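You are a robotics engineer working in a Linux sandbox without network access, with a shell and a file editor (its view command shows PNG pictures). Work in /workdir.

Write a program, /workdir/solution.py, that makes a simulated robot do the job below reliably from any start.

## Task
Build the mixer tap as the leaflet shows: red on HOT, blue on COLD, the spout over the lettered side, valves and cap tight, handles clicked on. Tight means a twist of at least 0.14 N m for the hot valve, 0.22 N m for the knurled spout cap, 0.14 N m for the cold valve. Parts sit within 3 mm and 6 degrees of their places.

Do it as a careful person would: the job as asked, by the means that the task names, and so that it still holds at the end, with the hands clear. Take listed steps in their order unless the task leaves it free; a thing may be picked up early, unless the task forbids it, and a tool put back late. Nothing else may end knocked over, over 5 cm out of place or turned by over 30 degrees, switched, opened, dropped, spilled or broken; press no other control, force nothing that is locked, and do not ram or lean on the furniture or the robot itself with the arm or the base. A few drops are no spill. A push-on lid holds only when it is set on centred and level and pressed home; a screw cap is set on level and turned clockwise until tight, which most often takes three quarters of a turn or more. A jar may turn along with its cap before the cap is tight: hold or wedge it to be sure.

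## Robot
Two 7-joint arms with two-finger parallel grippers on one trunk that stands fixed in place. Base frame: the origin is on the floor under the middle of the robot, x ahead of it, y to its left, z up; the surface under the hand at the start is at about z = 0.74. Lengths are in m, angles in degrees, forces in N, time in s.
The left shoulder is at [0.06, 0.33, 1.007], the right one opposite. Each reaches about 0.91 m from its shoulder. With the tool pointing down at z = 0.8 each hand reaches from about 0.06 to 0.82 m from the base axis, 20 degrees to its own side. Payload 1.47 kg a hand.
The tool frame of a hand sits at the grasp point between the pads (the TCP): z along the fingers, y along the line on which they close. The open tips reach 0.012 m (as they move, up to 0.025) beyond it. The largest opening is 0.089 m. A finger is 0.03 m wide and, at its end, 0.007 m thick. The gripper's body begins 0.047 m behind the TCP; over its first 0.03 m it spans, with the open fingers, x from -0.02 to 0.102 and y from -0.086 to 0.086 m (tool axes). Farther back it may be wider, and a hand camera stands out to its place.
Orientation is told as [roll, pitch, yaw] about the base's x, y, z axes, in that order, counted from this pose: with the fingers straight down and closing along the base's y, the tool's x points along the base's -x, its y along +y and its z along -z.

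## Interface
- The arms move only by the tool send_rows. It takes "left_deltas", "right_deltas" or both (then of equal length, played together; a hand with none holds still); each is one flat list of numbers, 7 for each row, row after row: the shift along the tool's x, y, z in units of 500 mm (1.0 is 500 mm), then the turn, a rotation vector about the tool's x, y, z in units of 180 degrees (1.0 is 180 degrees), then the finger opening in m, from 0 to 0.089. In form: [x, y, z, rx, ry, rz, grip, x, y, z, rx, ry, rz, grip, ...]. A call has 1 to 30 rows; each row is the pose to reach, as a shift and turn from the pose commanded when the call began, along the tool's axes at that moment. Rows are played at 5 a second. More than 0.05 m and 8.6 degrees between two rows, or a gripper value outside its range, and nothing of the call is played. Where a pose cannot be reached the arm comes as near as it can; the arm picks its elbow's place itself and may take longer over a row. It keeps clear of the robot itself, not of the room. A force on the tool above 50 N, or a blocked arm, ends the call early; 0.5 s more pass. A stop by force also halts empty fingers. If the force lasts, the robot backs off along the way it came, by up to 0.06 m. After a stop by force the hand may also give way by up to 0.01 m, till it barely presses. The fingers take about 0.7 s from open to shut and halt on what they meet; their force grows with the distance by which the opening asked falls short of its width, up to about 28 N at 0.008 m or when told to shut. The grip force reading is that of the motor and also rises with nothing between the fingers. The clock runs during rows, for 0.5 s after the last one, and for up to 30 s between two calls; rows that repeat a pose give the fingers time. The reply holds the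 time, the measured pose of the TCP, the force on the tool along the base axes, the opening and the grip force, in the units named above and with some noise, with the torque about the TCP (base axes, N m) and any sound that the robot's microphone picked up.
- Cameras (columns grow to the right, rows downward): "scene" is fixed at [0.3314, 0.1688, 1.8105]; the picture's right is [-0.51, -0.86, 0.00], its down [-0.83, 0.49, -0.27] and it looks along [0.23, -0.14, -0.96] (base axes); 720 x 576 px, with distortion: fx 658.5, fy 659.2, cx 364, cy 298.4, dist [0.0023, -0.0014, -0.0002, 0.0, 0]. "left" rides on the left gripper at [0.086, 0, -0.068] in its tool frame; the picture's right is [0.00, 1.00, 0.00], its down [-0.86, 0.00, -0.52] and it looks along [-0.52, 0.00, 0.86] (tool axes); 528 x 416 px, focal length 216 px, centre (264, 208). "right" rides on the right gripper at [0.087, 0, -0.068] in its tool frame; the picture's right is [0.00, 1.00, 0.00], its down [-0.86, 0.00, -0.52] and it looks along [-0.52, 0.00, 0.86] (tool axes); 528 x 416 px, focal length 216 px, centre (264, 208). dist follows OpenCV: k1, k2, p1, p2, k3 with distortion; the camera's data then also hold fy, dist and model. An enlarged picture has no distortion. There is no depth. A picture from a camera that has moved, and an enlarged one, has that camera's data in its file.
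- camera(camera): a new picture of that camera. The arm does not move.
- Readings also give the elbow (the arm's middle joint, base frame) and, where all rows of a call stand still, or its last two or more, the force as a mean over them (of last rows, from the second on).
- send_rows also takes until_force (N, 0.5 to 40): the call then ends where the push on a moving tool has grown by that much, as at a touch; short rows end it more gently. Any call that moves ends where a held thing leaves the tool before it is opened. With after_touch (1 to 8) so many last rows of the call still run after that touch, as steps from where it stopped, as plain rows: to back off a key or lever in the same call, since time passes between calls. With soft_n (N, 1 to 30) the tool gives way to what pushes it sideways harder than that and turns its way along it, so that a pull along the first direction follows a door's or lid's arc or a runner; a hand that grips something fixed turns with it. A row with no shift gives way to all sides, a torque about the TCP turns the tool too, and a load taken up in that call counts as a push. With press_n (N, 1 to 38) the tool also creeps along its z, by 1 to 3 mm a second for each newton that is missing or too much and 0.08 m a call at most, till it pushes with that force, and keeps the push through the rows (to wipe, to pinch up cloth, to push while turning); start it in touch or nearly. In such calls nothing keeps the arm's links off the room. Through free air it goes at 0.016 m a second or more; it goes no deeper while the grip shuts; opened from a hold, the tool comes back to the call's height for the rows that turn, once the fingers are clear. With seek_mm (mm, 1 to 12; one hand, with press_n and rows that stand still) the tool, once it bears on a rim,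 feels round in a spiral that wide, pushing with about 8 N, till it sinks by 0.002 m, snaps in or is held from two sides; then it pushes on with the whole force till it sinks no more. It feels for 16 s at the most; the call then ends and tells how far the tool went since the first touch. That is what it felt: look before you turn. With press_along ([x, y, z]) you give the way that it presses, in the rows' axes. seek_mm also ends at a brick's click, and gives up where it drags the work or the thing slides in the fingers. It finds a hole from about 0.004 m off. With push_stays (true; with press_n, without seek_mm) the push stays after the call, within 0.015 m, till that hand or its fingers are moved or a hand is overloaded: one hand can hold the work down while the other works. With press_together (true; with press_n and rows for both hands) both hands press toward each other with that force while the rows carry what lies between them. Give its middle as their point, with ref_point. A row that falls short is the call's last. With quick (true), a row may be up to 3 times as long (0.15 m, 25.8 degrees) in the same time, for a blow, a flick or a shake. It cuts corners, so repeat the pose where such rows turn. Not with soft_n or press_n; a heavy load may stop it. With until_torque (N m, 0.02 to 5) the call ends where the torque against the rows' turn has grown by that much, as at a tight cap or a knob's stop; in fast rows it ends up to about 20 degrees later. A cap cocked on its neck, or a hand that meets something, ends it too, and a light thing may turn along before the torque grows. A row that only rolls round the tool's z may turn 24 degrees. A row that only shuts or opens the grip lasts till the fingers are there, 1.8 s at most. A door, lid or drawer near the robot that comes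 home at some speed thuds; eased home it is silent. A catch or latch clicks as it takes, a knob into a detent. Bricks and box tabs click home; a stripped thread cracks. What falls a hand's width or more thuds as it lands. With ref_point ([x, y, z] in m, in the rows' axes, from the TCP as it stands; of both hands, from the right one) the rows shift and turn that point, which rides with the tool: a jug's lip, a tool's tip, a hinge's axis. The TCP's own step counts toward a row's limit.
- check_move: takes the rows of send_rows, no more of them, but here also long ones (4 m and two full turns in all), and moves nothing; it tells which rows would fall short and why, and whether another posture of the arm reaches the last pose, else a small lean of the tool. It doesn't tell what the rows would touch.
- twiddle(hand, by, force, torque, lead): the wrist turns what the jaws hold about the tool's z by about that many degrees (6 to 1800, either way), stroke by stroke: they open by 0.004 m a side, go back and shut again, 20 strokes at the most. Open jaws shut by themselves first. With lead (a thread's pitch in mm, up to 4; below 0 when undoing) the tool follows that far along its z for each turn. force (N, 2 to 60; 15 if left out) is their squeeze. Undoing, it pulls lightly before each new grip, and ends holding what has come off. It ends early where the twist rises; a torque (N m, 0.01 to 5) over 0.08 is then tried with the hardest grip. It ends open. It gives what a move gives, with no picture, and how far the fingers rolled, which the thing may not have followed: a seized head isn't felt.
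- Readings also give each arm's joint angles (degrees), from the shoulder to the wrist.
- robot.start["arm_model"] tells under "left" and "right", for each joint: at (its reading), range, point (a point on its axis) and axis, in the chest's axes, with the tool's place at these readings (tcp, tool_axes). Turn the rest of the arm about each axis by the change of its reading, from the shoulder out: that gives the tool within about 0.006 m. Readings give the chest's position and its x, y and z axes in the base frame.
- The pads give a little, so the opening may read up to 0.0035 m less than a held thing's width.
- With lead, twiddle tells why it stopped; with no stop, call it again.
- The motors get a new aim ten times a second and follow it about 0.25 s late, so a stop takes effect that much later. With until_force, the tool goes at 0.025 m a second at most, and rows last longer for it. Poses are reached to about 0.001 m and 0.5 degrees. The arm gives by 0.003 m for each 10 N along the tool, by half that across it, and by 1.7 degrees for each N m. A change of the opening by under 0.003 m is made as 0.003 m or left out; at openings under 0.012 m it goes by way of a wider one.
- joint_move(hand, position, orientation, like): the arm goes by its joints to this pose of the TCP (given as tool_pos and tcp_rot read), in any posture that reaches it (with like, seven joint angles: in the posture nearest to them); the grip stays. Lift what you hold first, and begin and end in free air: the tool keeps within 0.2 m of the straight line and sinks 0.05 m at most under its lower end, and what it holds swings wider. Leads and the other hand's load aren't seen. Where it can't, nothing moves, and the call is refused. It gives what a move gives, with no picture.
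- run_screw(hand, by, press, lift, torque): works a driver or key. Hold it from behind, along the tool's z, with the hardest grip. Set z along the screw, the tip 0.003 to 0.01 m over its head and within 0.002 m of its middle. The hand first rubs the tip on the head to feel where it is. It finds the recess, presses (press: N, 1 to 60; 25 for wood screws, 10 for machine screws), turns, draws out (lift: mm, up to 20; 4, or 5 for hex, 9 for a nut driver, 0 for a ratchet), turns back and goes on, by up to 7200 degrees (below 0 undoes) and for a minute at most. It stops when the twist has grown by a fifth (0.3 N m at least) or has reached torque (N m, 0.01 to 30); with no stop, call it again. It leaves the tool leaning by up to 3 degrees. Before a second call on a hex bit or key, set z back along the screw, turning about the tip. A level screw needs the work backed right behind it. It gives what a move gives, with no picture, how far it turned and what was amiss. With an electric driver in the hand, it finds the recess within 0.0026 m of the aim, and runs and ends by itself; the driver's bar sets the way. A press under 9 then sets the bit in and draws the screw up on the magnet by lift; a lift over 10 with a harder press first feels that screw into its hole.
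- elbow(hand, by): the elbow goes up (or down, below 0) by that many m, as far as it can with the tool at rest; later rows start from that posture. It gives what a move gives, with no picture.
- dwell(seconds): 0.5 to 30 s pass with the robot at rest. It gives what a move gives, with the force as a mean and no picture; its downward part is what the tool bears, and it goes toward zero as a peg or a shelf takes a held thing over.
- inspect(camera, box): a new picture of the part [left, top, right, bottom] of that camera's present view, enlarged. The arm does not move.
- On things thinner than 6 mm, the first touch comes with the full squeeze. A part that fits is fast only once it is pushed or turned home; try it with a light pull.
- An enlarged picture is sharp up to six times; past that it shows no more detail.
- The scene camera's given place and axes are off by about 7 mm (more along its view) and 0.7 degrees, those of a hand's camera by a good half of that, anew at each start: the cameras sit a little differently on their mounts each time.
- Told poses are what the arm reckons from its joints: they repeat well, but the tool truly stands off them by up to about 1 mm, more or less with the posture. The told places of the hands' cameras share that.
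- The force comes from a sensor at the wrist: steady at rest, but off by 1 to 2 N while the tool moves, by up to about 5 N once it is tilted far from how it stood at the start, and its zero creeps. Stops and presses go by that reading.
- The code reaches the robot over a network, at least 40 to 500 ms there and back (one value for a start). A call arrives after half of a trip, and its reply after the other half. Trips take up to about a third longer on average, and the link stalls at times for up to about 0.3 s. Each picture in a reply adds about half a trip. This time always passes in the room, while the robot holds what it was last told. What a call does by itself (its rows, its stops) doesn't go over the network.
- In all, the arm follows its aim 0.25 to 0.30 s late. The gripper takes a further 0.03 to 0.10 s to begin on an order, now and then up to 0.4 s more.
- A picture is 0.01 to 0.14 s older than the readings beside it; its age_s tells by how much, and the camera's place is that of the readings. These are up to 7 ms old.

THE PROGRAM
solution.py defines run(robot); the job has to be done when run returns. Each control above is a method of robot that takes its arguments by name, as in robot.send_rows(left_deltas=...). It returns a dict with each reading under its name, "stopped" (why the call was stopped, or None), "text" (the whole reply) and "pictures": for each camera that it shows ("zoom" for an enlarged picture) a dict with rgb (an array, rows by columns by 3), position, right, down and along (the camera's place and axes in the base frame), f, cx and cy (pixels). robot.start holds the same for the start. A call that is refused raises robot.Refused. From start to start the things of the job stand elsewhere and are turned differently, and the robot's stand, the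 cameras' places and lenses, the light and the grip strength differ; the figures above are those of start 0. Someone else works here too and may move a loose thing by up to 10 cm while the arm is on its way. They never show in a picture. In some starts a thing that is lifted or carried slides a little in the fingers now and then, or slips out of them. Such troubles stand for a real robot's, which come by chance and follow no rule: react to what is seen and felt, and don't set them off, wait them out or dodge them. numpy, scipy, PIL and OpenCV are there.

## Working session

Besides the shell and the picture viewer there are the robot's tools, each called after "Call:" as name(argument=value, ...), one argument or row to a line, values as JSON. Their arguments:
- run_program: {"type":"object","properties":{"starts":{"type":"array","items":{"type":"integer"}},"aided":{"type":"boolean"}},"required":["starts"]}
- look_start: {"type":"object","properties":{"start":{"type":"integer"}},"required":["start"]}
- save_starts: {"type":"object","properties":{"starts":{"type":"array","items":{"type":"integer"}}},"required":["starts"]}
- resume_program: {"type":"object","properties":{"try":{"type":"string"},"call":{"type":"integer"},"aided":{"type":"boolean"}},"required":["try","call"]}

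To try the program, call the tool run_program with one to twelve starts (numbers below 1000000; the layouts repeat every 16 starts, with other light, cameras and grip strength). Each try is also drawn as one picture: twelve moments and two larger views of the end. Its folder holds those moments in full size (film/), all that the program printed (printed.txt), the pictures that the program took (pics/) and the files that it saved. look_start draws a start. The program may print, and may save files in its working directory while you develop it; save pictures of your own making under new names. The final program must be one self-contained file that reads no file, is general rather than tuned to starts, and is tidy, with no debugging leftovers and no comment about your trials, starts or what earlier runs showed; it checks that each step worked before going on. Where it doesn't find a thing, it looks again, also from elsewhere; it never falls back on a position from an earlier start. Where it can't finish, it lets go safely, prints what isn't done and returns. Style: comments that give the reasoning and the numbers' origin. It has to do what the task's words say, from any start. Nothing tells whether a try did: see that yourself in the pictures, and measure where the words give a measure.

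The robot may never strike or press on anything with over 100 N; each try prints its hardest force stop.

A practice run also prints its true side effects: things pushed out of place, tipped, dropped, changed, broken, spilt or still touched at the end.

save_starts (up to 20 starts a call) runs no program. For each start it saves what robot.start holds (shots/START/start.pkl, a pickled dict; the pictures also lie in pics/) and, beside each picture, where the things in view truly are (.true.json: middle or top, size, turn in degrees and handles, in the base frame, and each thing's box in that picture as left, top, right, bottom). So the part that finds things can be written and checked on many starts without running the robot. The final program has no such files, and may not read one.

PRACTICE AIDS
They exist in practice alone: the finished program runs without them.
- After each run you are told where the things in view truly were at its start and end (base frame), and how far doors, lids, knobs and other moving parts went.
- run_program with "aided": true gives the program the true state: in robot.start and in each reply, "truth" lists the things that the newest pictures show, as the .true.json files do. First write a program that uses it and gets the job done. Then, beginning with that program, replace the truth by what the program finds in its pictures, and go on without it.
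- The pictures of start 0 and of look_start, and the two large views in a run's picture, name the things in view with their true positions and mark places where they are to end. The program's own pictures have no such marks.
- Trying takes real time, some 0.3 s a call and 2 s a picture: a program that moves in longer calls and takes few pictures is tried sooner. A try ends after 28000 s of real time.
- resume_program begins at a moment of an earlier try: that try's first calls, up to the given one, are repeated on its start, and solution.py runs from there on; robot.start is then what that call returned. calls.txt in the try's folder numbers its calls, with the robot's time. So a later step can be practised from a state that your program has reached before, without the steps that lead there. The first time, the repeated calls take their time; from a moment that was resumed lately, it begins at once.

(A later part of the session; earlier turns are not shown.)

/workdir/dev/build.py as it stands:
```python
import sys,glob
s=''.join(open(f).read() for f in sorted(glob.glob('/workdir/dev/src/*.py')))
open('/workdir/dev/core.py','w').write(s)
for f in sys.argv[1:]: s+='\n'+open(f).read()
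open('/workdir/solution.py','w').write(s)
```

```bash
cd /workdir; sed -n 216,430p dev/src/f_bench.py; cat dev/src/g_job.py
```

```text
            self.rise(arm)
            arm.untwist(goal)

    def rise(self, arm):
        """Up and back into the free air, where a move by the joints may swing wide."""
        out = (arm.pose[:3, 3] - arm.shoulder) * (1, 1, 0)
        place = arm.shoulder * (1, 1, 0) + unit(out) * np.clip(length(out), 430, 520)
        place[2] = max(arm.pose[2, 3], 970)
        arm.move(*route(arm, tool_pose(place, yaw_and_lean(arm.pose)[0]), self.others()))

    def travel(self, arm, goal, held=None):
        """Take the hand to a pose, and with it the part that it holds."""
        self.park(self.right if arm is self.left else self.left)
        if arm.twisted and not held:
            self.rise(arm)
            arm.untwist(tool_pose(arm.pose[:3, 3], bearing(arm.pose[:3, 3] - arm.shoulder) + 180))
        carried = held and inverse(arm.pose) @ held.pose
        try:
            arm.move(*route(arm, goal, self.others(held), held))
        finally:
            if held:
                held.pose = arm.pose @ carried

    def look_at(self, arm, point, yaw, distance, slant=None):
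        """Take the camera to where it looks at a point, or as near as the arm goes with ease.
        At a yaw of 180 it looks back towards the shoulder, at 90 and 270 across."""
        pose = arm.aim(point, bearing(point - arm.shoulder) + yaw * arm.sign, distance, slant)
        inward = unit((arm.shoulder - pose[:3, 3]) * (1, 1, 0))
        for _ in range(60):
            spare = arm.posture(pose)[0]
            if not 30 < spare < 380:
                pose = shift(*(10 * np.sign(200 - spare) * inward)) @ pose
            elif gap(Body(arm.shape(OPEN), pose), self.others()) < 29:
                pose = shift(z=10) @ pose
            else:
                break
        arm.grip = OPEN
        self.travel(arm, pose)

    def look_at_deck(self, arm, yaw, distance):
        """One picture of the whole deck and one of each fitting."""
        self.look_at(arm, self.deck.middle, yaw, distance)
        return [arm.view(surround(self.deck))] + [
            arm.view(apply(self.site(fitting), grid((-30, 30), (-30, 30), (33, 115))))
            for fitting in FITTING]

    def calibrate(self, arm):
        """Seen from three sides, the deck tells where it is and how the camera sits."""
        views = [view for yaw, distance in ((70, 300), (160, 235), (270, 270))
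                 for view in self.look_at_deck(arm, yaw, distance)]
        # A fit from afar may settle on the wrong side of a label, so there are several: one from
        # the camera as it is known so far, and three from a coarse search over its offset.
        known, wide, moves, guesses, fits = arm.correction, views[::4], square(21, 3.5), [], []
        rough = search([self.deck.at(self.deck.pose @ turn(z=yaw)) for yaw in steps(12, 2)], wide, moves, 4)
        for offset in grid(steps(10, 5), steps(10, 5), steps(12, 12)):
            arm.correction = shift(*offset)
            scores = support(rough, wide, moves, 4)
            guesses.append((scores.max(), arm.correction, moves[scores.argmax()]))
        for _, arm.correction, move in [(0, known, HERE[0]), *sorted(guesses, key=lambda guess: -guess[0])[:3]]:
            deck = fit(rough.at(shift(*move) @ rough.pose), wide, (6, 5, 4, 3, 2, 1.5), STANDING, calibrate=arm)
            deck = fit(deck, views, (2, 1.5, 1, 0.7), STANDING, calibrate=arm)
            fits.append((merit(deck, views), arm.correction, deck.pose))
        score, correction, pose = max(fits, key=lambda guess: guess[0])
        if score < SURE:
            arm.correction = known
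            raise Trouble(f'the {arm.side} camera does not make out the deck')
        arm.correction, arm.calibrated, self.deck.pose = correction, True, pose

    def photograph(self, arm, y, attempt):
        """A patch of the table, 530 mm square, from two sides: a whole picture and four enlarged.
        Each attempt looks from other sides, and every third also nearer to the table's edge."""
        x, aside = ((570, 0), (570, 30), (500, -30))[attempt % 3]
        middle, views = np.array([x, y, TABLE]), []
        for yaw in (90, 270):
            self.look_at(arm, middle, yaw + aside, 380, 25)
            views += [arm.view()] + [arm.view(middle + corner + grid((-145, 145), (-145, 145), [0]))
                                     for corner in grid((-120, 120), (-120, 120), [0])]
        return views

    def survey(self, wanted, attempt):
        """Look over the whole table and find the deck and the wanted parts."""
        views = [view for arm, y in ((self.right, -210), (self.left, 440), (self.left, 120))
                 for view in self.photograph(arm, y, attempt)]
        wide = views[::5] + [self.left.first, self.right.first] * (not self.fixtures)
        deck = find_deck(views, self.deck.shape if self.deck else SHAPES['deck'])
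        near = showing(views, deck.middle) or wide
        # Unless it has moved, it is known better from before than these far views tell.
        self.deck = max(filter(None, (fit(deck, near, (6, 4, 3, 2), STANDING), self.deck)),
                        key=lambda deck: merit(deck, near))
        self.fixtures = self.fixtures or [find_large('leaflet', wide, (850, 100), 250, steps(30, 5))]
        for arm in (self.right, self.left):
            if not arm.calibrated:
                self.calibrate(arm)
        self.fixtures[1:] = [find_large('tray', wide, (620, y), 200, np.arange(0, 180, 5))
                             for y in (420, -200)]
        self.map_clutter(views)
        self.find_parts(views, wanted)
        if self.usual_clutter is None:
            # What is there besides the parts stays there.  Each spot takes its neighbours' most.
            rest = self.busy * self.bare(self.loose + self.holders)
            self.usual_clutter = cv2.dilate(rest.reshape(len(ALONG), -1), np.ones((3, 3))).ravel()

    def map_clutter(self, views):
        """Rate every spot of the table, but for those at the leaflet, which pictures the parts."""
        leaflet = self.fixtures[0]
        self.spots[:, 2] = self.floor(self.spots)
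        self.busy = clutter(views, self.spots + 10 * UP, [self.deck, leaflet])
        self.busy[leaflet.distance(self.spots, cap=60) < 50] = 0

    def bare(self, bodies):
        """Which spots are clear of all these bodies."""
        return np.all([body.distance(self.spots * (1, 1, 0) + body.middle * UP) > 14 for body in bodies], axis=0)

    def unexplained(self, rating, known, apart):
        """Spots that nothing in a growing list accounts for, the highest rated first."""
        while (rating := rating * self.bare(known)).max() > 0:
            place = self.spots[rating.argmax()]
            rating[length((self.spots - place)[:, :2]) < apart] = 0
            yield place

    def has_room(self, body, found, slack=5):
        """Whether a fit is more than a second sight of something that is there already."""
        twins = [apply(self.deck.pose, part.hub) for part in self.fitted.values() if part.name == body.name]
        return (all(length(body.hub - hub) > 10 for hub in twins)
                and all(length(body.hub - other.hub) > 20 for other in found)
                and gap(body, [self.deck, *found]) > -slack)

    def find_parts(self, views, wanted):
        """Name what lies at each cluttered place beside the deck, till all parts are found."""
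        wanted, guesses, found = [*wanted, ('collar', None), ('collar', None)], [], []

        def guess(kind, place):
            near = showing(views, place + 10 * UP)
            return as_laid(kind, near, place, [self.deck, self.fixtures[0]]) if near else (0.0, None)

        def choose(level):
            missing, found[:] = list(wanted), []
            for score, body in sorted(guesses, key=lambda guess: -guess[0]):
                if score > level and body.kind in missing and self.has_room(body, found):
                    missing.remove(body.kind)
                    found.append(body)
            return missing

        for place in self.unexplained((self.busy - 0.25) * (self.spots[:, 2] < TABLE + 20), found, 26):
            for kind in set(wanted):
                score, body = guess(kind, place)
                if score > 0.3 and self.floor(body.hub) != place[2]:
                    score, body = guess(kind, np.r_[body.hub[:2], self.floor(body.hub)])
                guesses.append((score, body))
            if not choose(SURE + 0.1):
                break
        choose(SURE)
        self.loose = [body for body in found if body.name != 'collar']
        # The peg is hidden under the nozzle of the spout as that stands in its tray.
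        pegs = [body for body in self.holders if body.name == 'peg']
        pegs += [Body(SHAPES['peg'], body.pose @ shift(x=116), 'peg') for body in self.loose
                 if body.name == 'spout' and body.tilt < 5]
        self.holders = pegs[:1] + [body for body in found if body.name == 'collar']

    def examine(self, part):
        """Close pictures from three sides tell how a part lies, near where it is thought to be;
        returns whether it is there."""
        arm = min(self.left, self.right, key=lambda arm: abs(length((part.hub - arm.shoulder)[:2]) - 480))
        others, loose = self.others(part), [body for body in self.loose if body is not part]
        # It rests on something, so its hub is no farther from that than its radius, and is at
        # least half its thickness above the floor.
        size, thick = part.shape.radius, np.ptp(part.shape.skin, axis=0).min()
        spots = part.middle * (1, 1, 0) + grid(*[steps(max(size, 35), 7)] * 2, TABLE + np.arange(6, 135, 7))
        space = space_at(spots, others, 60.0)
        spots = spots[(space > -2) & (space < min(size, 42)) & (spots[:, 2] > self.floor(spots) + thick / 2 - 5)]
        views = []
        for yaw in (70, 170, 280):
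            self.look_at(arm, spots.mean(0), yaw, 230)
            views.append(arm.view(grid(*zip(spots.min(0) - 25, spots.max(0) + 25))))
        rough = [fit(body, views, (5, 4, 3), FREE, others)
                 for body in (part, *as_fallen(part.kind, views, spots, others)) if self.has_room(body, loose, 10)]
        # A part's edges lie a few mm apart, so a fit may be one edge out: the best are searched round finely.
        rough += [search([body], views, grid(*[steps(7.5, 1.5)] * 3), 1.2, others)
                  for body in sorted(rough, key=lambda body: -merit(body, views, others))[:4]]
        fits = [fit(body, views, (2, 1.5, 1.2), FREE, others) for body in rough]
        # It neither floats nor sinks in.  An upright base ring has the edges of one upside down, and a chamfer.
        found = [(merit(body, views, others) - 0.015 * max(abs(gap(body, others)) - 2, 0)
                  - 0.06 * (body.name == 'base ring' and body.tilt > 90), body)
                 for body in fits if self.has_room(body, loose) and (not body.colour or tint(body, views, others) > 0.3)]
        score, body = max(found, key=lambda guess: guess[0], default=(0.0, None))
        if score > SURE + 0.1:
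            part.pose = body.pose
        return score > SURE + 0.1

    def find_fallen(self, kind, fitting, count):
        """After a mishap the parts of a kind may lie anyhow.  Those that seem to lie as usual
        are examined first, then the places where there is clutter that was not there at first."""
        def places():
            # A part's clutter is at its rim; smoothed, it is highest at the middle.
            gain = np.maximum(self.busy - self.usual_clutter, 0) * self.bare(self.loose + self.holders)
            gain = cv2.GaussianBlur(gain.reshape(len(ALONG), -1), (0, 0), 2).ravel()
            new = self.unexplained(gain - 0.06, [], 45)
            yield from itertools.islice(new, 2)
            yield self.site(fitting)[:3, 3]
            yield from itertools.islice(new, 4)

        shape, usual = SHAPES[kind[0]], [body for body in self.loose if body.kind == kind]
        self.loose = [body for body in self.loose if body.kind != kind]
        for part in itertools.chain(usual, (Body(shape, shift(*(place - shape.middle * (1, 1, 0))), *kind)
                                            for place in places())):
            try:
                if self.examine(part):
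                    self.loose.append(part)
            except Trouble as trouble:
                print(f'Looking for the {part.name}: {trouble}.')
            if [body.kind for body in self.loose].count(kind) == count:
                return

# ------------------------------------------------------------------ handling

# A part that can't be stood up at once is first laid on its side.  A ring balances on its edge
# at a tilt of 78 degrees and a handle on its balls at 96; from these they fall towards their feet.
TOPPLE = {'base ring': 70, 'glide ring': 70, 'handle': 85}


class Plan:
    def __init__(self, score, arm=None, hold=None, goal=None):
        self.score, self.arm, self.hold, self.goal = score, arm, hold, goal


class Handler(Bench):
    """Picks parts up and sets them down."""

    held = None     # the arm that carries a part, the part, and the tool's pose where it took it
    tried = ()      # the tool poses at which the present step's part has been gripped

    def plan(self, arm, part, goals, leans, tilt=0):
        """The hold that leaves most room both where the part is and at one of the poses, of that
        tilt, that `goals` gives for the hold.  Among equals, the one that turns the wrist least."""
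        others, picks = self.others(part), []
        if length(part.middle - arm.shoulder) > 850 or arm.sign * part.middle[1] < -260:
            return Plan(0.0)

        def turning(a, b):
            return 1 - abs(arm.posture(a)[2] - arm.posture(b)[2]) / 1500

        for lean, (spare, worth) in itertools.product(leans, ((7.0, 1.0), (3.5, 0.6))):
            for hold in holds(part, lean, spare, tilt == 0, others):
                tool = part.pose @ hold.pose
                # Leaning by more than 66 degrees where it sets the part down, the hand hits the table.
                if abs(between(hold.pose[:3, 2], -UP) - tilt) > 66.4:
                    continue
                if gap(Body(arm.shape(hold.opening), tool), [part]) < 0.5:
                    continue
                score = room(arm, tool, (hold.width, hold.opening), others) * worth
                # A makeshift hold is the less sure, and so is one with a finger over the other.
                score *= (0.3 if hold.makeshift else 1) * (1 - abs(tool[2, 1]))
                # One that has twice led nowhere makes way for others.
                uses = sum(length((tool - old)[:3, 3]) < 15 and length(turn_of(inverse(old) @ tool)) < 25
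                           for old in self.tried)
                score *= 0.3 ** max(uses - 1, 0)
                picks.append((score * turning(arm.pose, tool), hold))
        best = Plan(0.0)
        for score, hold in sorted(picks, key=lambda pick: -pick[0]):
            if score <= best.score + 0.02:
                break
            ends = [(turning(part.pose @ hold.pose, goal @ hold.pose), arm.ease(goal @ hold.pose), goal)
                    for goal in goals(hold)]
            for worth, ease, goal in sorted(ends, key=lambda end: -end[0] * end[1]):
                if min(score, ease * worth) <= best.score + 0.02:
                    break
                there = room(arm, goal @ hold.pose, (hold.width, hold.width + 12), others) * worth
                if min(score, there) > best.score:
                    best = Plan(min(score, there), arm, hold, goal)
        return best

    def berths(self, part, ways):
        """The part's poses on the best places of the bare table in front of the robot, lying
        each of these ways.  The table's edge may be as far out as x = 300."""
        others = self.others(part)
        spots = grid(np.arange(370, 500, 40), np.arange(-100, 260, 50), [TABLE])
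        space = np.min([other.distance(spots + 8 * UP, cap=110.0) for other in others], axis=0)
        ease = np.array([self.left.ease(tool_pose(spot + 28 * UP, 180)) for spot in spots])
        worth, poses = np.minimum(space / 110, ease), []
        for k, way in itertools.product(np.argsort(-worth)[:10], ways):
            pose = shift(*spots[k]) @ turn(z=bearing(spots[k] - self.left.shoulder)) @ way
            skin = part.at(pose).skin()
            if (worth[k] > 0.7 * worth.max() and skin[:, 0].min() > 330
                    and min(other.distance(skin).min() for other in others) > 15):
                poses.append(pose)
        return poses

    def sight(self, arm, part):
        """Find the part again near where it was, in a close picture from where the hand is."""
        view, others = arm.view(surround(part, 18)), self.others(part)
        found = search(spun(part), [view], square(15, 1.5), 1.5, others)
        found = fit(found, [view], (3, 2, 1, 0.7), LEANING if 2 < part.tilt < 178 else STANDING, others)
        if merit(found, [view], others) < 0.35:
            raise Trouble(f'the {part.name} is not where it was')
        # Of the turns in which it looks the same, keep the one for which the hold was planned.
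        spin = turn_of(inverse(part.pose) @ found.pose)[2]
        part.pose = found.pose @ turn(z=wrapped(spin, PERIOD.get(part.name, 1e-6)) - spin)

    def in_hand(self, arm, part, view, others=()):
        """Measure how the part sits in the fingers, where it may have slid down or swung."""
        if arm.width < 4:
            raise Trouble(f'the {part.name} is not in the fingers')
        pivot, scored = shift(*part.hub) @ axes_of(arm.pose), []
        for slid, swung in itertools.product((0, 2.5, 5, 7.5, 10, 12.5, -2.5), (0, -7, 7)):
            start = part.at(shift(z=-slid) @ pivot @ turn(y=swung) @ inverse(pivot) @ part.pose)
            found = fit(start, [view], (2, 1.5, 1, 0.7), (0.8, 1, 1.5, 1, 3, 4), others, frame=arm.pose)
            # One picture tells distance poorly, so the likelier fit is one that has not moved,
            # or else has moved straight down.
            moved, lean = found.hub - part.hub, between(found.pose[:3, 2], part.pose[:3, 2])
            doubt = 0.02 * length(moved[:2]) + 0.003 * (abs(moved[2]) + lean)
            scored.append((merit(found, [view], others) - doubt, found))
        found = max(scored, key=lambda entry: entry[0])[1]
        if merit(found, [view], others) < 0.3:
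            raise Trouble(f'the {part.name} sits badly in the fingers')
        part.pose = found.pose

    def close_on(self, arm, tool, width, name, drop=40):
        """Feel down to a pose with open fingers and shut them on something of a known width."""
        if arm.feel(backed(tool, drop), tool) > 2.5:
            raise Trouble(f'the fingers met something beside the {name}')
        arm.set_grip(SHUT)
        if abs(arm.width - width) > 5:
            raise Trouble(f'the fingers missed the {name}')

    def pick(self, arm, part, hold):
        arm.grip = hold.opening
        self.tried += (part.pose @ hold.pose,)
        self.travel(arm, backed(part.pose @ hold.pose, 50))
        self.sight(arm, part)
        self.close_on(arm, part.pose @ hold.pose, hold.width, part.name)
        self.held = arm, part, arm.pose
        # Straight up till it is clear, for it may hang on a fitting.
        rises = (z for z in (18, 33, 48, 63) if gap(part.at(shift(z=z) @ part.pose), self.others(part)) > 6)
        self.carry(arm, part, arm.move, shift(z=next(rises, 78)) @ arm.pose, stride=10)

    @staticmethod
    def carry(arm, part, motion, *goals, **options):
        """Make one of the arm's motions and keep track of the part in its fingers."""
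        carried = inverse(arm.pose) @ part.pose
        try:
            return motion(*goals, **options)
        finally:
            part.pose = arm.pose @ carried

    @staticmethod
    def tool_for(arm, part, goal):
        return goal @ inverse(part.pose) @ arm.pose

    def let_go(self, arm, rise=50):
        self.held = None
        arm.set_grip(arm.width + 12)
        arm.move(backed(arm.pose, rise), stride=15)

    def set_down(self, arm, part, goal):
        self.travel(arm, shift(z=15) @ self.tool_for(arm, part, goal), part)
        self.in_hand(arm, part, arm.view(surround(part, 12)))
        tool = self.tool_for(arm, part, goal)
        if self.carry(arm, part, arm.feel, shift(z=8) @ tool, shift(z=-4) @ tool, force=3) > 9:
            raise Trouble(f'something is under the {part.name}')
        self.let_go(arm)
        part.pose = shift(*(part.pose - goal)[:2, 3]) @ goal

    def relay(self, part, enough):
        """Move a part to where, and to how, the left hand can take it from straight above.
        The plainest way that scores `enough` is taken."""
        ways = [turn(z=yaw) for yaw in range(0, 360, 20)]
        if part.name == 'spout':
            # It tips onto its nozzle, which hangs 21.5 mm high and 107 mm beyond the foot's edge.
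            ways = [way @ shift(x=-17) @ turn(y=11.3) @ shift(x=-19) for way in ways]
        standing = [goal for goal in self.berths(part, ways)
                    if part.name != 'spout' or self.left.ease(goal @ NECK) > 0.4]

        def handy(goal):
            """Whether the left hand has room to lean over the top of a lying part, to stand it up."""
            top, lean = bearing(goal[:3, 2]), 40 * unit(np.cross(UP, goal[:3, 2]))[:2]
            tools = (tool_pose(part.at(goal).hub + 8 * UP, top + side, lean) @ shift(z=-15) for side in (0, 180))
            return any(room(self.left, tool, (44,), self.others(part)) > 0.4 for tool in tools)

        def goals(hold):
            if tilt == 0:
                return standing
            spin, flat = -bearing(hold.pose[:3, 2]), tilt == 90 and part.name not in TOPPLE
            ways = [resting(part.kind, HERE[0], yaw, tilt, spin).pose
                    for yaw in ((90, -90) if flat else range(0, 360, 45))]
            return [goal for goal in self.berths(part, ways)
                    if length(part.at(goal).hub - part.hub) > 30 and (not flat or handy(goal))]

        # Best is to stand it up, next best to lay it on its side, and else it is moved as it lies.
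        # The camera is in the way of turning it by more than a right angle at a time.
        gentle, steep = (-12, 12, -24, 24), (-35, 35, -30, 30, -45, 45, -55, 55, -60, 60)
        side = max(TOPPLE.get(part.name, 90), part.tilt - 90)
        tries = [(0, (0,)), (0, gentle)] if part.tilt < 30 else [
            (0, (0, *gentle, *steep)), (side, (0, -15, 15)), (side, (-24, 24, *steep)), (part.tilt, (0, *gentle))]
        best = Plan(0.0)
        for tilt, leans in tries:
            for arm in (self.left, self.right):
                best = max(best, self.plan(arm, part, goals, leans, tilt), key=lambda plan: plan.score)
            if best.score > enough:
                break
        if best.arm:
            self.pick(best.arm, part, best.hold)
            self.set_down(best.arm, part, best.goal)
        else:
            self.shove(part)
        steady = best.arm and (part.tilt < 30 or part.name == 'valve' and abs(part.tilt - 90) < 1)
        if not steady and not self.examine(part):
            raise Trouble(f'the {part.name} has rolled away')

    def shove(self, part):
        """Push a part that is hemmed in by some 55 mm, with shut fingers, to where it offers most holds."""
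        others, skin, choices = self.others(part), part.skin(), []
        level = max(skin[:, 2].min() + 4, part.middle[2] - 8) + tip_reach(SHUT)
        for angle in range(0, 360, 15):
            way = apply(turn(z=angle), (1, 0, 0))
            path = [part.at(shift(*(far * way + 4 * UP)) @ part.pose) for far in range(5, 56, 10)]
            if min(gap(moved, others) for moved in path) < -1:
                continue
            offers = len(holds(path[-1], 0, 7.0, False, others))
            # The shut fingers are 30 mm across; they come down 2 mm behind the part.
            behind = part.middle + way * (((skin - part.middle) @ way).min() - 17)
            for arm, side in itertools.product((self.left, self.right), range(0, 360, 90)):
                tools = [tool_pose(np.r_[(behind + far * way)[:2], level], angle + side) for far in (0, 20, 40, 62)]
                space = min(room(arm, tool, (SHUT,), others) for tool in tools)
                if space > 0:
                    choices.append((offers + space, arm, tools, path[-1].pose))
        if not choices:
            raise Trouble(f'no way to grip the {part.name}')
        _, arm, tools, pose = max(choices, key=lambda choice: choice[0])
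        arm.grip = SHUT
        self.travel(arm, shift(z=50) @ tools[0])
        if arm.feel(tools[0]) < 6 and arm.feel(tools[-1]) < 30:
            part.pose = pose
        arm.move(shift(z=50) @ arm.pose, stride=15)

    def free_hands(self):
        """After a mishap: put back what is still held, open the fingers and draw the hands up."""
        if self.held and self.held[0].width > 4:
            arm, part, origin = self.held
            try:
                self.carry(arm, part, arm.move, shift(z=30) @ arm.pose, stride=15)
                self.travel(arm, shift(z=30) @ origin, part)
                arm.feel(origin, force=3)
            except (Trouble, self.robot.Refused) as trouble:
                print(f'The {part.name} could not be put back: {trouble}.')
        self.held = None
        for arm in (self.left, self.right):
            if arm.pose[2, 3] < 950:
                arm.set_grip(arm.width + 12)
                arm.send(arm.through([backed(arm.pose, 30), shift(z=40) @ backed(arm.pose, 30)], 15))
```

```bash
cd /workdir; cat dev/src/h_steps.py
```

```text
# ------------------------------------------------------------------- the job

class Step:
    """A part for a fitting.  Heights are over the deck's underside: `mouth` is the top of what
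    the part goes over or into, `rest` is where its foot lands, and `home` where it is to end."""

    def __init__(self, name, colour, fitting, mouth, rest, home, tight=None):
        self.name, self.colour, self.fitting, self.tight = name, colour, fitting, tight
        self.mouth, self.rest, self.home = mouth, rest, home
        self.kind = name, colour

    def __str__(self):
        place = {'red': 'HOT', 'blue': 'COLD', 'post': 'the post'}[self.fitting]
        return f'{self.colour + " " if self.colour else ""}{self.name} on {place}'


# The leaflet's order.  A seat ends at 58, a tight valve's spindle at 98, and the post at 108.
STEPS = [
    *(Step('base ring', None, side, 58, 33, 33) for side in LABEL),
    *(Step('valve', side, side, 58, 46.5, 42.4, tight=0.14) for side in LABEL),
    *(Step('shroud', None, side, 99, 45, 45) for side in LABEL),
    *(Step('handle', side, side, 99, 84.8, 83.9) for side in LABEL),
    Step('glide ring', None, 'post', 108, 41, 41),
    Step('spout', None, 'post', 108, 50, 50),
    Step('cap', None, 'post', 108, 98.5, 95, tight=0.22),
]
SPOUT, CAP = STEPS[-2:]
# The neck belongs at -90 on the deck, but the cap drags it clockwise by 2 as it comes tight.
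ASKEW = -88.5
# How far from its shoulder an upright hand reaches at the height of the work, by the arm's model.
REACH = 709
# To press a part home: the fingers' opening, the height of the face that they bear on, and the
# most force.  Push fits take up to 45 N, and the arm stops itself at 50.
PRESS = {'base ring': (34, 12, 12), 'glide ring': (25, 9, 12), 'shroud': (12, 35.5, 12),
         'spout': (25, 45, 46), 'handle': (SHUT, 28, 47)}
# To turn a part: the height of the finger tips, some 4 mm clear of the seat or the spout, and
# the degrees of a step in winding it tight.  The pads creep on the round cap, so it takes more.
TURN = {'valve': (62.5, 1.5), 'cap': (99.5, 3.0)}


class Builder(Handler):
    """Carries out the leaflet's steps."""

    drawn = HERE[0]     # how the deck has been moved
    clicked = False     # whether the present step's part was heard to snap in
    swivelled = False   # whether the spout has been turned on its post

    def goals(self, step):
        """The spout's neck goes over the lettered side, a handle's arms along the deck's edges."""
        yaws = {'spout': (ASKEW,), 'handle': (0, 90, 180, 270)}.get(step.name, range(0, 360, 15))
        goals = [self.site(step.fitting, step.rest) @ turn(z=yaw) for yaw in yaws]
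        if step.name == 'spout' and self.left.ease(goals[0] @ NECK) < 0.4:
            # The wrist is near its end there: the spout goes on askew and is swivelled later.
            goals += [goals[0] @ turn(z=yaw) for yaw in (-35, 35)]
        return goals

    def draw_deck(self):
        """If a fitting is too far out, draw the deck in by its post.  Things may end 50 mm out of
        place, so it goes beyond 40 only if it must, and is pushed back once that fitting is done."""
        arm, others = self.left, self.others(self.deck)
        sites = np.array([self.site(step.fitting)[:3, 3] for step in STEPS if step not in self.fitted])

        def cost(move):
            spare = REACH - length((sites + move - arm.shoulder)[:, :2]).max()
            return (2 * max(11 - spare, 0) + 0.5 * max(21 - spare, 0)
                    + max(length(self.drawn + move) - 40, 0) + 0.05 * length(move))

        def space(move):
            return gap(self.deck.at(shift(*(move + 4 * UP)) @ self.deck.pose), others)

        moves = sorted((move for move in square(80, 4) if cost(move) < cost(0 * move) - 5), key=cost)
        move = next((move for move in moves
                     if min(space(move / 2), space(1.2 * move)) > space(0 * move) - 1), None)
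        if move is None or any(step.fitting == 'post' for step in self.fitted):
            return
        # If there is room the fingers close along the way, so that one pushes the post ahead of it.
        grips = [tool_pose(self.site('post', 45 + tip_reach(22))[:3, 3], bearing(move) + 90 + side + off)
                 for off in (0, -30, 30, -60, 60, 90) for side in (0, 180)]
        grip = max(grips, key=lambda grip: min(room(arm, grip, (36,), self.others()), 0.3))
        arm.grip = 44.0
        self.travel(arm, shift(z=75) @ grip)
        self.close_on(arm, grip, 22, 'post', drop=75)
        # The arm and the pads give by some 5 mm before the deck slides.
        arm.move(shift(*(move + 5 * unit(move))) @ arm.pose, stride=4)
        self.deck.pose, self.drawn = shift(*move) @ self.deck.pose, self.drawn + move
        self.let_go(arm, 80)
        reckoned = self.deck.pose[:3, 3]
        self.calibrate(arm)
        self.drawn = self.drawn + self.deck.pose[:3, 3] - reckoned

    def beside(self, step, part):
        """How far a part is from the axis of the step's fitting."""
        return length((part.hub - self.site(step.fitting)[:3, 3])[:2])

    def choose(self, step):
        """The loose part for a step.  Of two alike: one that is on the fitting, else the left one."""
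        parts = [part for part in self.loose if part.kind == step.kind]
        if not parts:
            raise Trouble(f'the {step.name} is not to be seen')
        return max(parts, key=lambda part: (self.beside(step, part) < 45, part.middle[1]))

    def fetch(self, step, part):
        """Pick up a part with the left hand; returns where on the deck it is to go."""
        for enough in (0.2, 0.1, 0.03, 0.0):
            if part.tilt < 15:
                plan = self.plan(self.left, part, lambda hold: [] if hold.makeshift else self.goals(step), (0,))
                if plan.score > enough:
                    self.pick(self.left, part, plan.hold)
                    return inverse(self.deck.pose) @ plan.goal
            self.relay(part, enough)
        raise Trouble(f'the {step.name} cannot be taken from above')

    def see_deck(self, view, part):
        """Follow the deck, as the camera sees it from here; one fitting tells little of its yaw."""
        best = 0.3, None
        for doubt in (0, 9):        # mm; the wider search is for a deck that has been nudged
            seen = search([self.deck], [view], square(doubt, 1.5), 1.5, [part])
            seen = fit(seen, [view], (3, 2, 1, 0.7), (20, 20, 0.02, 0.02, 0.02, 0.15), [part])
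            best = max(best, (merit(seen, [view], [part]), seen), key=lambda guess: guess[0])
            if best[0] > 0.4:
                break
        if not best[1]:
            raise Trouble('the deck is not where it was')
        self.deck.pose = best[1].pose

    def view_site(self, step, part):
        low = max(33, step.rest - 15)
        fitting = apply(self.site(step.fitting), grid((-24, 24), (-24, 24), (low, step.mouth)))
        return self.left.view(np.vstack([surround(part, 10), fitting]))

    def height(self, part):
        return part.pose[2, 3] - self.deck.pose[2, 3]

    def set_on(self, step, part, goal):
        """Hold the part over its fitting, line the two up in one picture, and lower it by feel."""
        arm, entry = self.left, step.mouth - step.rest

        def tool(rise):
            return shift(z=rise) @ self.tool_for(arm, part, self.deck.pose @ goal)

        self.travel(arm, tool(entry + 14), part)
        for _ in range(5):
            view = self.view_site(step, part)
            self.in_hand(arm, part, view)
            self.see_deck(view, part)
            if gap(Body(arm.shape(arm.width + 12), tool(1)), self.others(part)) < 0:
                raise Trouble(f'the {part.name} has slid too far in the fingers')
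            miss, lean = arm.error(tool(entry + 14))
            if miss > 4 or lean > 2.5:
                self.carry(arm, part, arm.move, tool(entry + 14), stride=10)
                continue
            rest = arm.read('wrist_force')
            self.carry(arm, part, arm.feel, tool(entry + 6), tool(-2))
            if self.height(part) > step.rest + 2:
                # It brushed the mouth.  A steady push goes on by 3 mm a row where it is free.
                rows = int(8 + (self.height(part) - step.rest) / 3)
                self.carry(arm, part, arm.send, [arm.pose] * min(rows, 30), press_n=9)
            self.carry(arm, part, arm.ease_off, rest)
            if self.height(part) > step.rest + 2:
                self.in_hand(arm, part, self.view_site(step, part), [self.deck])
            if self.height(part) < step.mouth - 0.6 * entry:
                return self.let_go(arm)
            self.carry(arm, part, arm.move, tool(entry + 14), stride=10)
        raise Trouble(f'the {part.name} does not go on')

    def hover(self, step, part):
        """Take the open hand over a fitting, with the camera looking along the deck."""
        above = step.mouth + part.shape.skin[:, 2].max() + 40
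        low, high = self.yaws_at(step, part, above - 25, 40)
        yaw = (low + high) / 2 + wrapped(bearing(self.deck.pose[:3, 0]) - (low + high) / 2, 180)
        self.left.grip = 60.0
        self.travel(self.left, tool_pose(self.site(step.fitting, above)[:3, 3], np.clip(yaw, low, high)))

    def look_on(self, step, part, sure=0.35):
        """Measure how a part sits on its fitting; returns its pose relative to where it is to end."""
        if step is SPOUT:
            self.hover(step, part)      # seen end on, the neck's reflections pass for its outline
        view = self.view_site(step, part)
        self.see_deck(view, part)
        others, place = [self.deck], self.site(step.fitting)
        spin = turn(z=bearing((inverse(place) @ part.pose)[:3, 0]))
        starts = [part.at(place @ shift(z=z) @ spin) for z in np.arange(step.home, step.mouth + 2, 2)]
        fits = [fit(search(spun(start, 45), [view], HERE, 1.2, others), [view],
                    (2, 1.5, 1, 0.7), (0.7, 0.7, 3, 1, 1, 20), others) for start in starts[:14]]
        found = max(fits, key=lambda body: merit(body, [view], others))
        if merit(found, [view], others) < sure:
            raise Trouble(f'the {part.name} is not on its fitting')
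        part.pose = found.pose
        return inverse(self.site(step.fitting, step.home)) @ part.pose

    def yaws_at(self, step, part, height, width):
        """The widest range of tool yaws, lowest and highest, in which the hand is free on a
        fitting with its tips at a height."""
        arm = self.left
        place = self.site(step.fitting, height + tip_reach(width))[:3, 3]
        yaws = bearing(place - arm.shoulder) + 180 + steps(135, 15)
        hands = (Body(arm.shape(max(width, 36)), shift(z=8) @ tool_pose(place, yaw)) for yaw in yaws)
        free = [gap(hand, self.others(part)) > 6 for hand in hands]
        runs = [[yaw for yaw, _ in run] for clear, run in
                itertools.groupby(zip(yaws, free), key=lambda pair: pair[1]) if clear]
        if not runs:
            raise Trouble(f'no room for the hand at the {part.name}')
        widest = max(runs, key=len)
        return widest[0], widest[-1]

    def press(self, step, part):
        """Press a part home with the finger tips; returns whether it snapped in."""
        arm, (width, face, force) = self.left, PRESS[part.name]
        low, high = self.yaws_at(step, part, step.home + face, width)
        yaw = (low + high) / 2 + wrapped(yaw_and_lean(arm.pose)[0] - (low + high) / 2)
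        top = self.site(step.fitting, self.height(part) + face + tip_reach(width))[:3, 3]
        tool = tool_pose(top, np.clip(yaw, low, high))
        self.travel(arm, shift(z=25) @ tool)
        arm.set_grip(width)
        rest = arm.read('wrist_force')
        arm.feel(shift(z=step.home - self.height(part) - 3) @ tool, force=4)
        arm.push(force, rest)
        snapped = 'snap' in arm.heard
        arm.move(shift(z=15) @ tool, stride=10)
        arm.grip = 60.0
        arm.move(shift(z=35) @ tool, stride=10)
        return snapped

    def screw(self, step, part):
        """Turn a part clockwise, stroke by stroke, till it takes well over the twist asked for."""
        arm, width, period = self.left, WAIST[part.name][0], PERIOD.get(part.name, 15)
        tips, notch = TURN[part.name]
        low, high = self.yaws_at(step, part, tips, width + 10)
        if high - low < 75:
            raise Trouble(f'no room to turn the {part.name}')
        place = self.site(step.fitting, tips + tip_reach(width))[:3, 3]

        def yaw():
            return (low + high) / 2 + wrapped(yaw_and_lean(arm.pose)[0] - (low + high) / 2)

        def wind(by, pace, **options):
            # The tool follows the thread's lead of 1.5 mm a turn.
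            angles = np.linspace(0, by, int(abs(by) / pace) + 2)[1:]
            rows = [arm.pose @ turn(z=angle) @ shift(z=angle / 240) for angle in angles]
            return arm.send(rows + rows[-1:] * (0 if options else 2), **options)

        def regrip():
            """Open, go back by whole flats and shut; returns what the twist reads without a load."""
            arm.set_grip(width + 10)
            back, start = (high - yaw() + 3) // period * period, tool_pose(place, yaw())
            rows = [start @ turn(z=-angle) for angle in np.linspace(0, back, int(back / 22) + 2)]
            arm.send(rows + rows[-1:])
            arm.send(rows[-1:] * 3)     # the grip had drawn the tool aside; this centres it again
            zero = arm.read('torque')[2]
            arm.set_grip(SHUT)
            if abs(arm.width - width) > 5:
                raise Trouble(f'the fingers missed the {part.name}')
            return zero

        first = high - (high - bearing(part.pose[:3, 0])) % period
        arm.grip = width + 14
        self.travel(arm, shift(z=45) @ tool_pose(place, first))
        self.close_on(arm, tool_pose(place, first), width, part.name)
        for stroke in range(int(2200 / (high - low - 30))):
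            # A light push lets the thread take.  A fast stroke ends some 15 degrees late, so it
            # ends at a low twist, and the rest is wound up in small steps, read at rest.
            push = {'press_n': 4} if stroke == 0 else {}
            stopped = wind(yaw() - low, 10, until_torque=0.6 * step.tight, **push)
            zero = regrip()
            twists = []
            while stopped and len(twists) * notch < (15 if max(twists, default=0) < 0.5 else 60):
                wind(notch, 1.5)
                twists.insert(0, (arm.read('torque')[2] - zero) / step.tight)
                # Readings scatter by up to 0.1 N m, so the more of them agree the lower the bar.
                if any(sum(twists[:count]) > count * bar for count, bar in ((1, 2.3), (3, 1.6), (8, 1.35))):
                    return self.let_go(arm)
        raise Trouble(f'the {part.name} does not take the thread')

    def swivel(self, part, yaw):
        """Turn the spout on its post till its neck is at a yaw on the deck."""
        arm, goal = self.left, self.site('post', self.height(part)) @ turn(z=yaw)
        grip = max((NECK, NECK @ turn(z=180)),
                   key=lambda grip: min(arm.ease(part.pose @ grip), arm.ease(goal @ grip)))
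        arm.grip = WAIST['spout'][0] + 14
        self.travel(arm, shift(z=50) @ part.pose @ grip)
        self.close_on(arm, part.pose @ grip, WAIST['spout'][0], 'spout')
        by, pivot = bearing((inverse(part.pose) @ goal)[:3, 0]), self.site('post')
        rows = [pivot @ turn(z=angle) @ inverse(pivot) @ arm.pose
                for angle in np.linspace(0, by, int(abs(by) / 3) + 2)]
        self.carry(arm, part, arm.send, rows + rows[-1:])
        self.let_go(arm)

    def seated(self, step, part):
        return self.height(part) < step.rest + 3 and part.tilt < 6 and self.beside(step, part) < 5

    def fasten(self, step, part):
        """Screw or press home a part that rests on its fitting, and see that it is there."""
        off = self.look_on(step, part)
        if not self.seated(step, part):
            raise Trouble(f'the {part.name} is stuck part way on')
        if step.tight:
            self.screw(step, part)
            off = self.look_on(step, part)
        elif step.name == 'handle' or off[2, 3] > 1.8:
            self.clicked |= self.press(step, part)
            off = self.look_on(step, part)
        if step.name == 'spout':
            yaw, slack = (-90, 4) if CAP in self.fitted else (ASKEW, 2)
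            if abs(bearing(off[:3, 0]) - yaw) > slack:
                self.swivelled = True
                self.swivel(part, yaw)
                off = self.look_on(step, part)
            if abs(bearing(off[:3, 0]) - yaw) > slack:
                raise Trouble('the spout is not over the lettered side')
        if step.name == 'handle' and not self.clicked:
            raise Trouble('the handle has not clicked')
        if length(off[:3, 3]) > 2.4 or part.tilt > 4:
            raise Trouble(f'the {part.name} is not home')

    def find_on(self, step):
        """See whether the step's part is on its fitting."""
        part = Body(SHAPES[step.name], self.site(step.fitting, step.rest) @ turn(z=-90), *step.kind)
        try:
            self.hover(step, part)
            self.look_on(step, part, 0.45)
        except Trouble:
            return False
        self.loose.append(part)
        return True

    def recover(self, step, attempt):
        """After a mishap: find the step's part on its fitting, or by a new survey.  Either look
        can err, so they take turns in going first."""
        self.free_hands()
        if attempt % 2 and self.find_on(step):
            return
        count = self.wanted().count(step.kind)
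        if attempt % 4 == 0:        # so many mishaps may come from the cameras' calibration
            self.left.calibrated = self.right.calibrated = False
        self.survey(self.wanted(), attempt)
        self.find_fallen(step.kind, step.fitting, count)
        if not attempt % 2 and [body.kind for body in self.loose].count(step.kind) < count:
            self.find_on(step)

    def wanted(self):
        return [step.kind for step in STEPS if step not in self.fitted]

    def install(self, step, first=0):
        """Carry out a step, with new attempts after mishaps; returns whether it is done."""
        self.clicked, self.tried, unseen = False, (), 0
        for attempt in range(first, 10):
            part = None
            try:
                if attempt:
                    self.recover(step, attempt)
                part = self.choose(step)
                if self.seated(step, part):
                    self.hover(step, part)
                else:
                    self.draw_deck()
                    self.set_on(step, part, self.fetch(step, part))
                self.fasten(step, part)
                self.mount(step, part)
                return True
            except (Trouble, self.robot.Refused) as trouble:
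                print(f'{step}: {trouble}.')
                self.loose = [body for body in self.loose if body is not part]
                unseen += part is None
                if unseen > 3:      # it has been sought from all sides
                    break
        return False

    def revisit(self, step):
        self.mount(step, None)
        return self.install(step, first=1)

    def begin(self):
        for attempt in range(4):
            try:
                self.survey(self.wanted(), attempt)
                return True
            except (Trouble, self.robot.Refused) as trouble:
                print(f'Looking over the table: {trouble}.')
        return False

    def build(self):
        if self.begin() and all(self.install(step) for step in STEPS):
            # The cap may have dragged the spout too far, and turning that back may ease the cap.
            self.swivelled = False
            if self.revisit(SPOUT) and self.swivelled:
                self.revisit(CAP)


def run(robot):
    job = Builder(robot)
    job.build()
    try:
        job.free_hands()
        job.park(job.left)
    except (Trouble, robot.Refused) as trouble:
        print(f'Drawing back: {trouble}.')
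    undone = ', '.join(str(step) for step in STEPS if step not in job.fitted)
    print(f'Not done: {undone}.' if undone else 'The tap is built.')
```

```bash
cd /workdir; python3 dev/build.py; cmp solution.py dev/core.py && echo plain; cp -r dev/src dev/src_old6; free -m | head -2; df -h /workdir | tail -1
```

```text
plain
               total        used        free      shared  buff/cache   available
Mem:            3984         322        3711          13         148        3662
/dev/vda        252G  7.3G   74G   9% /
```

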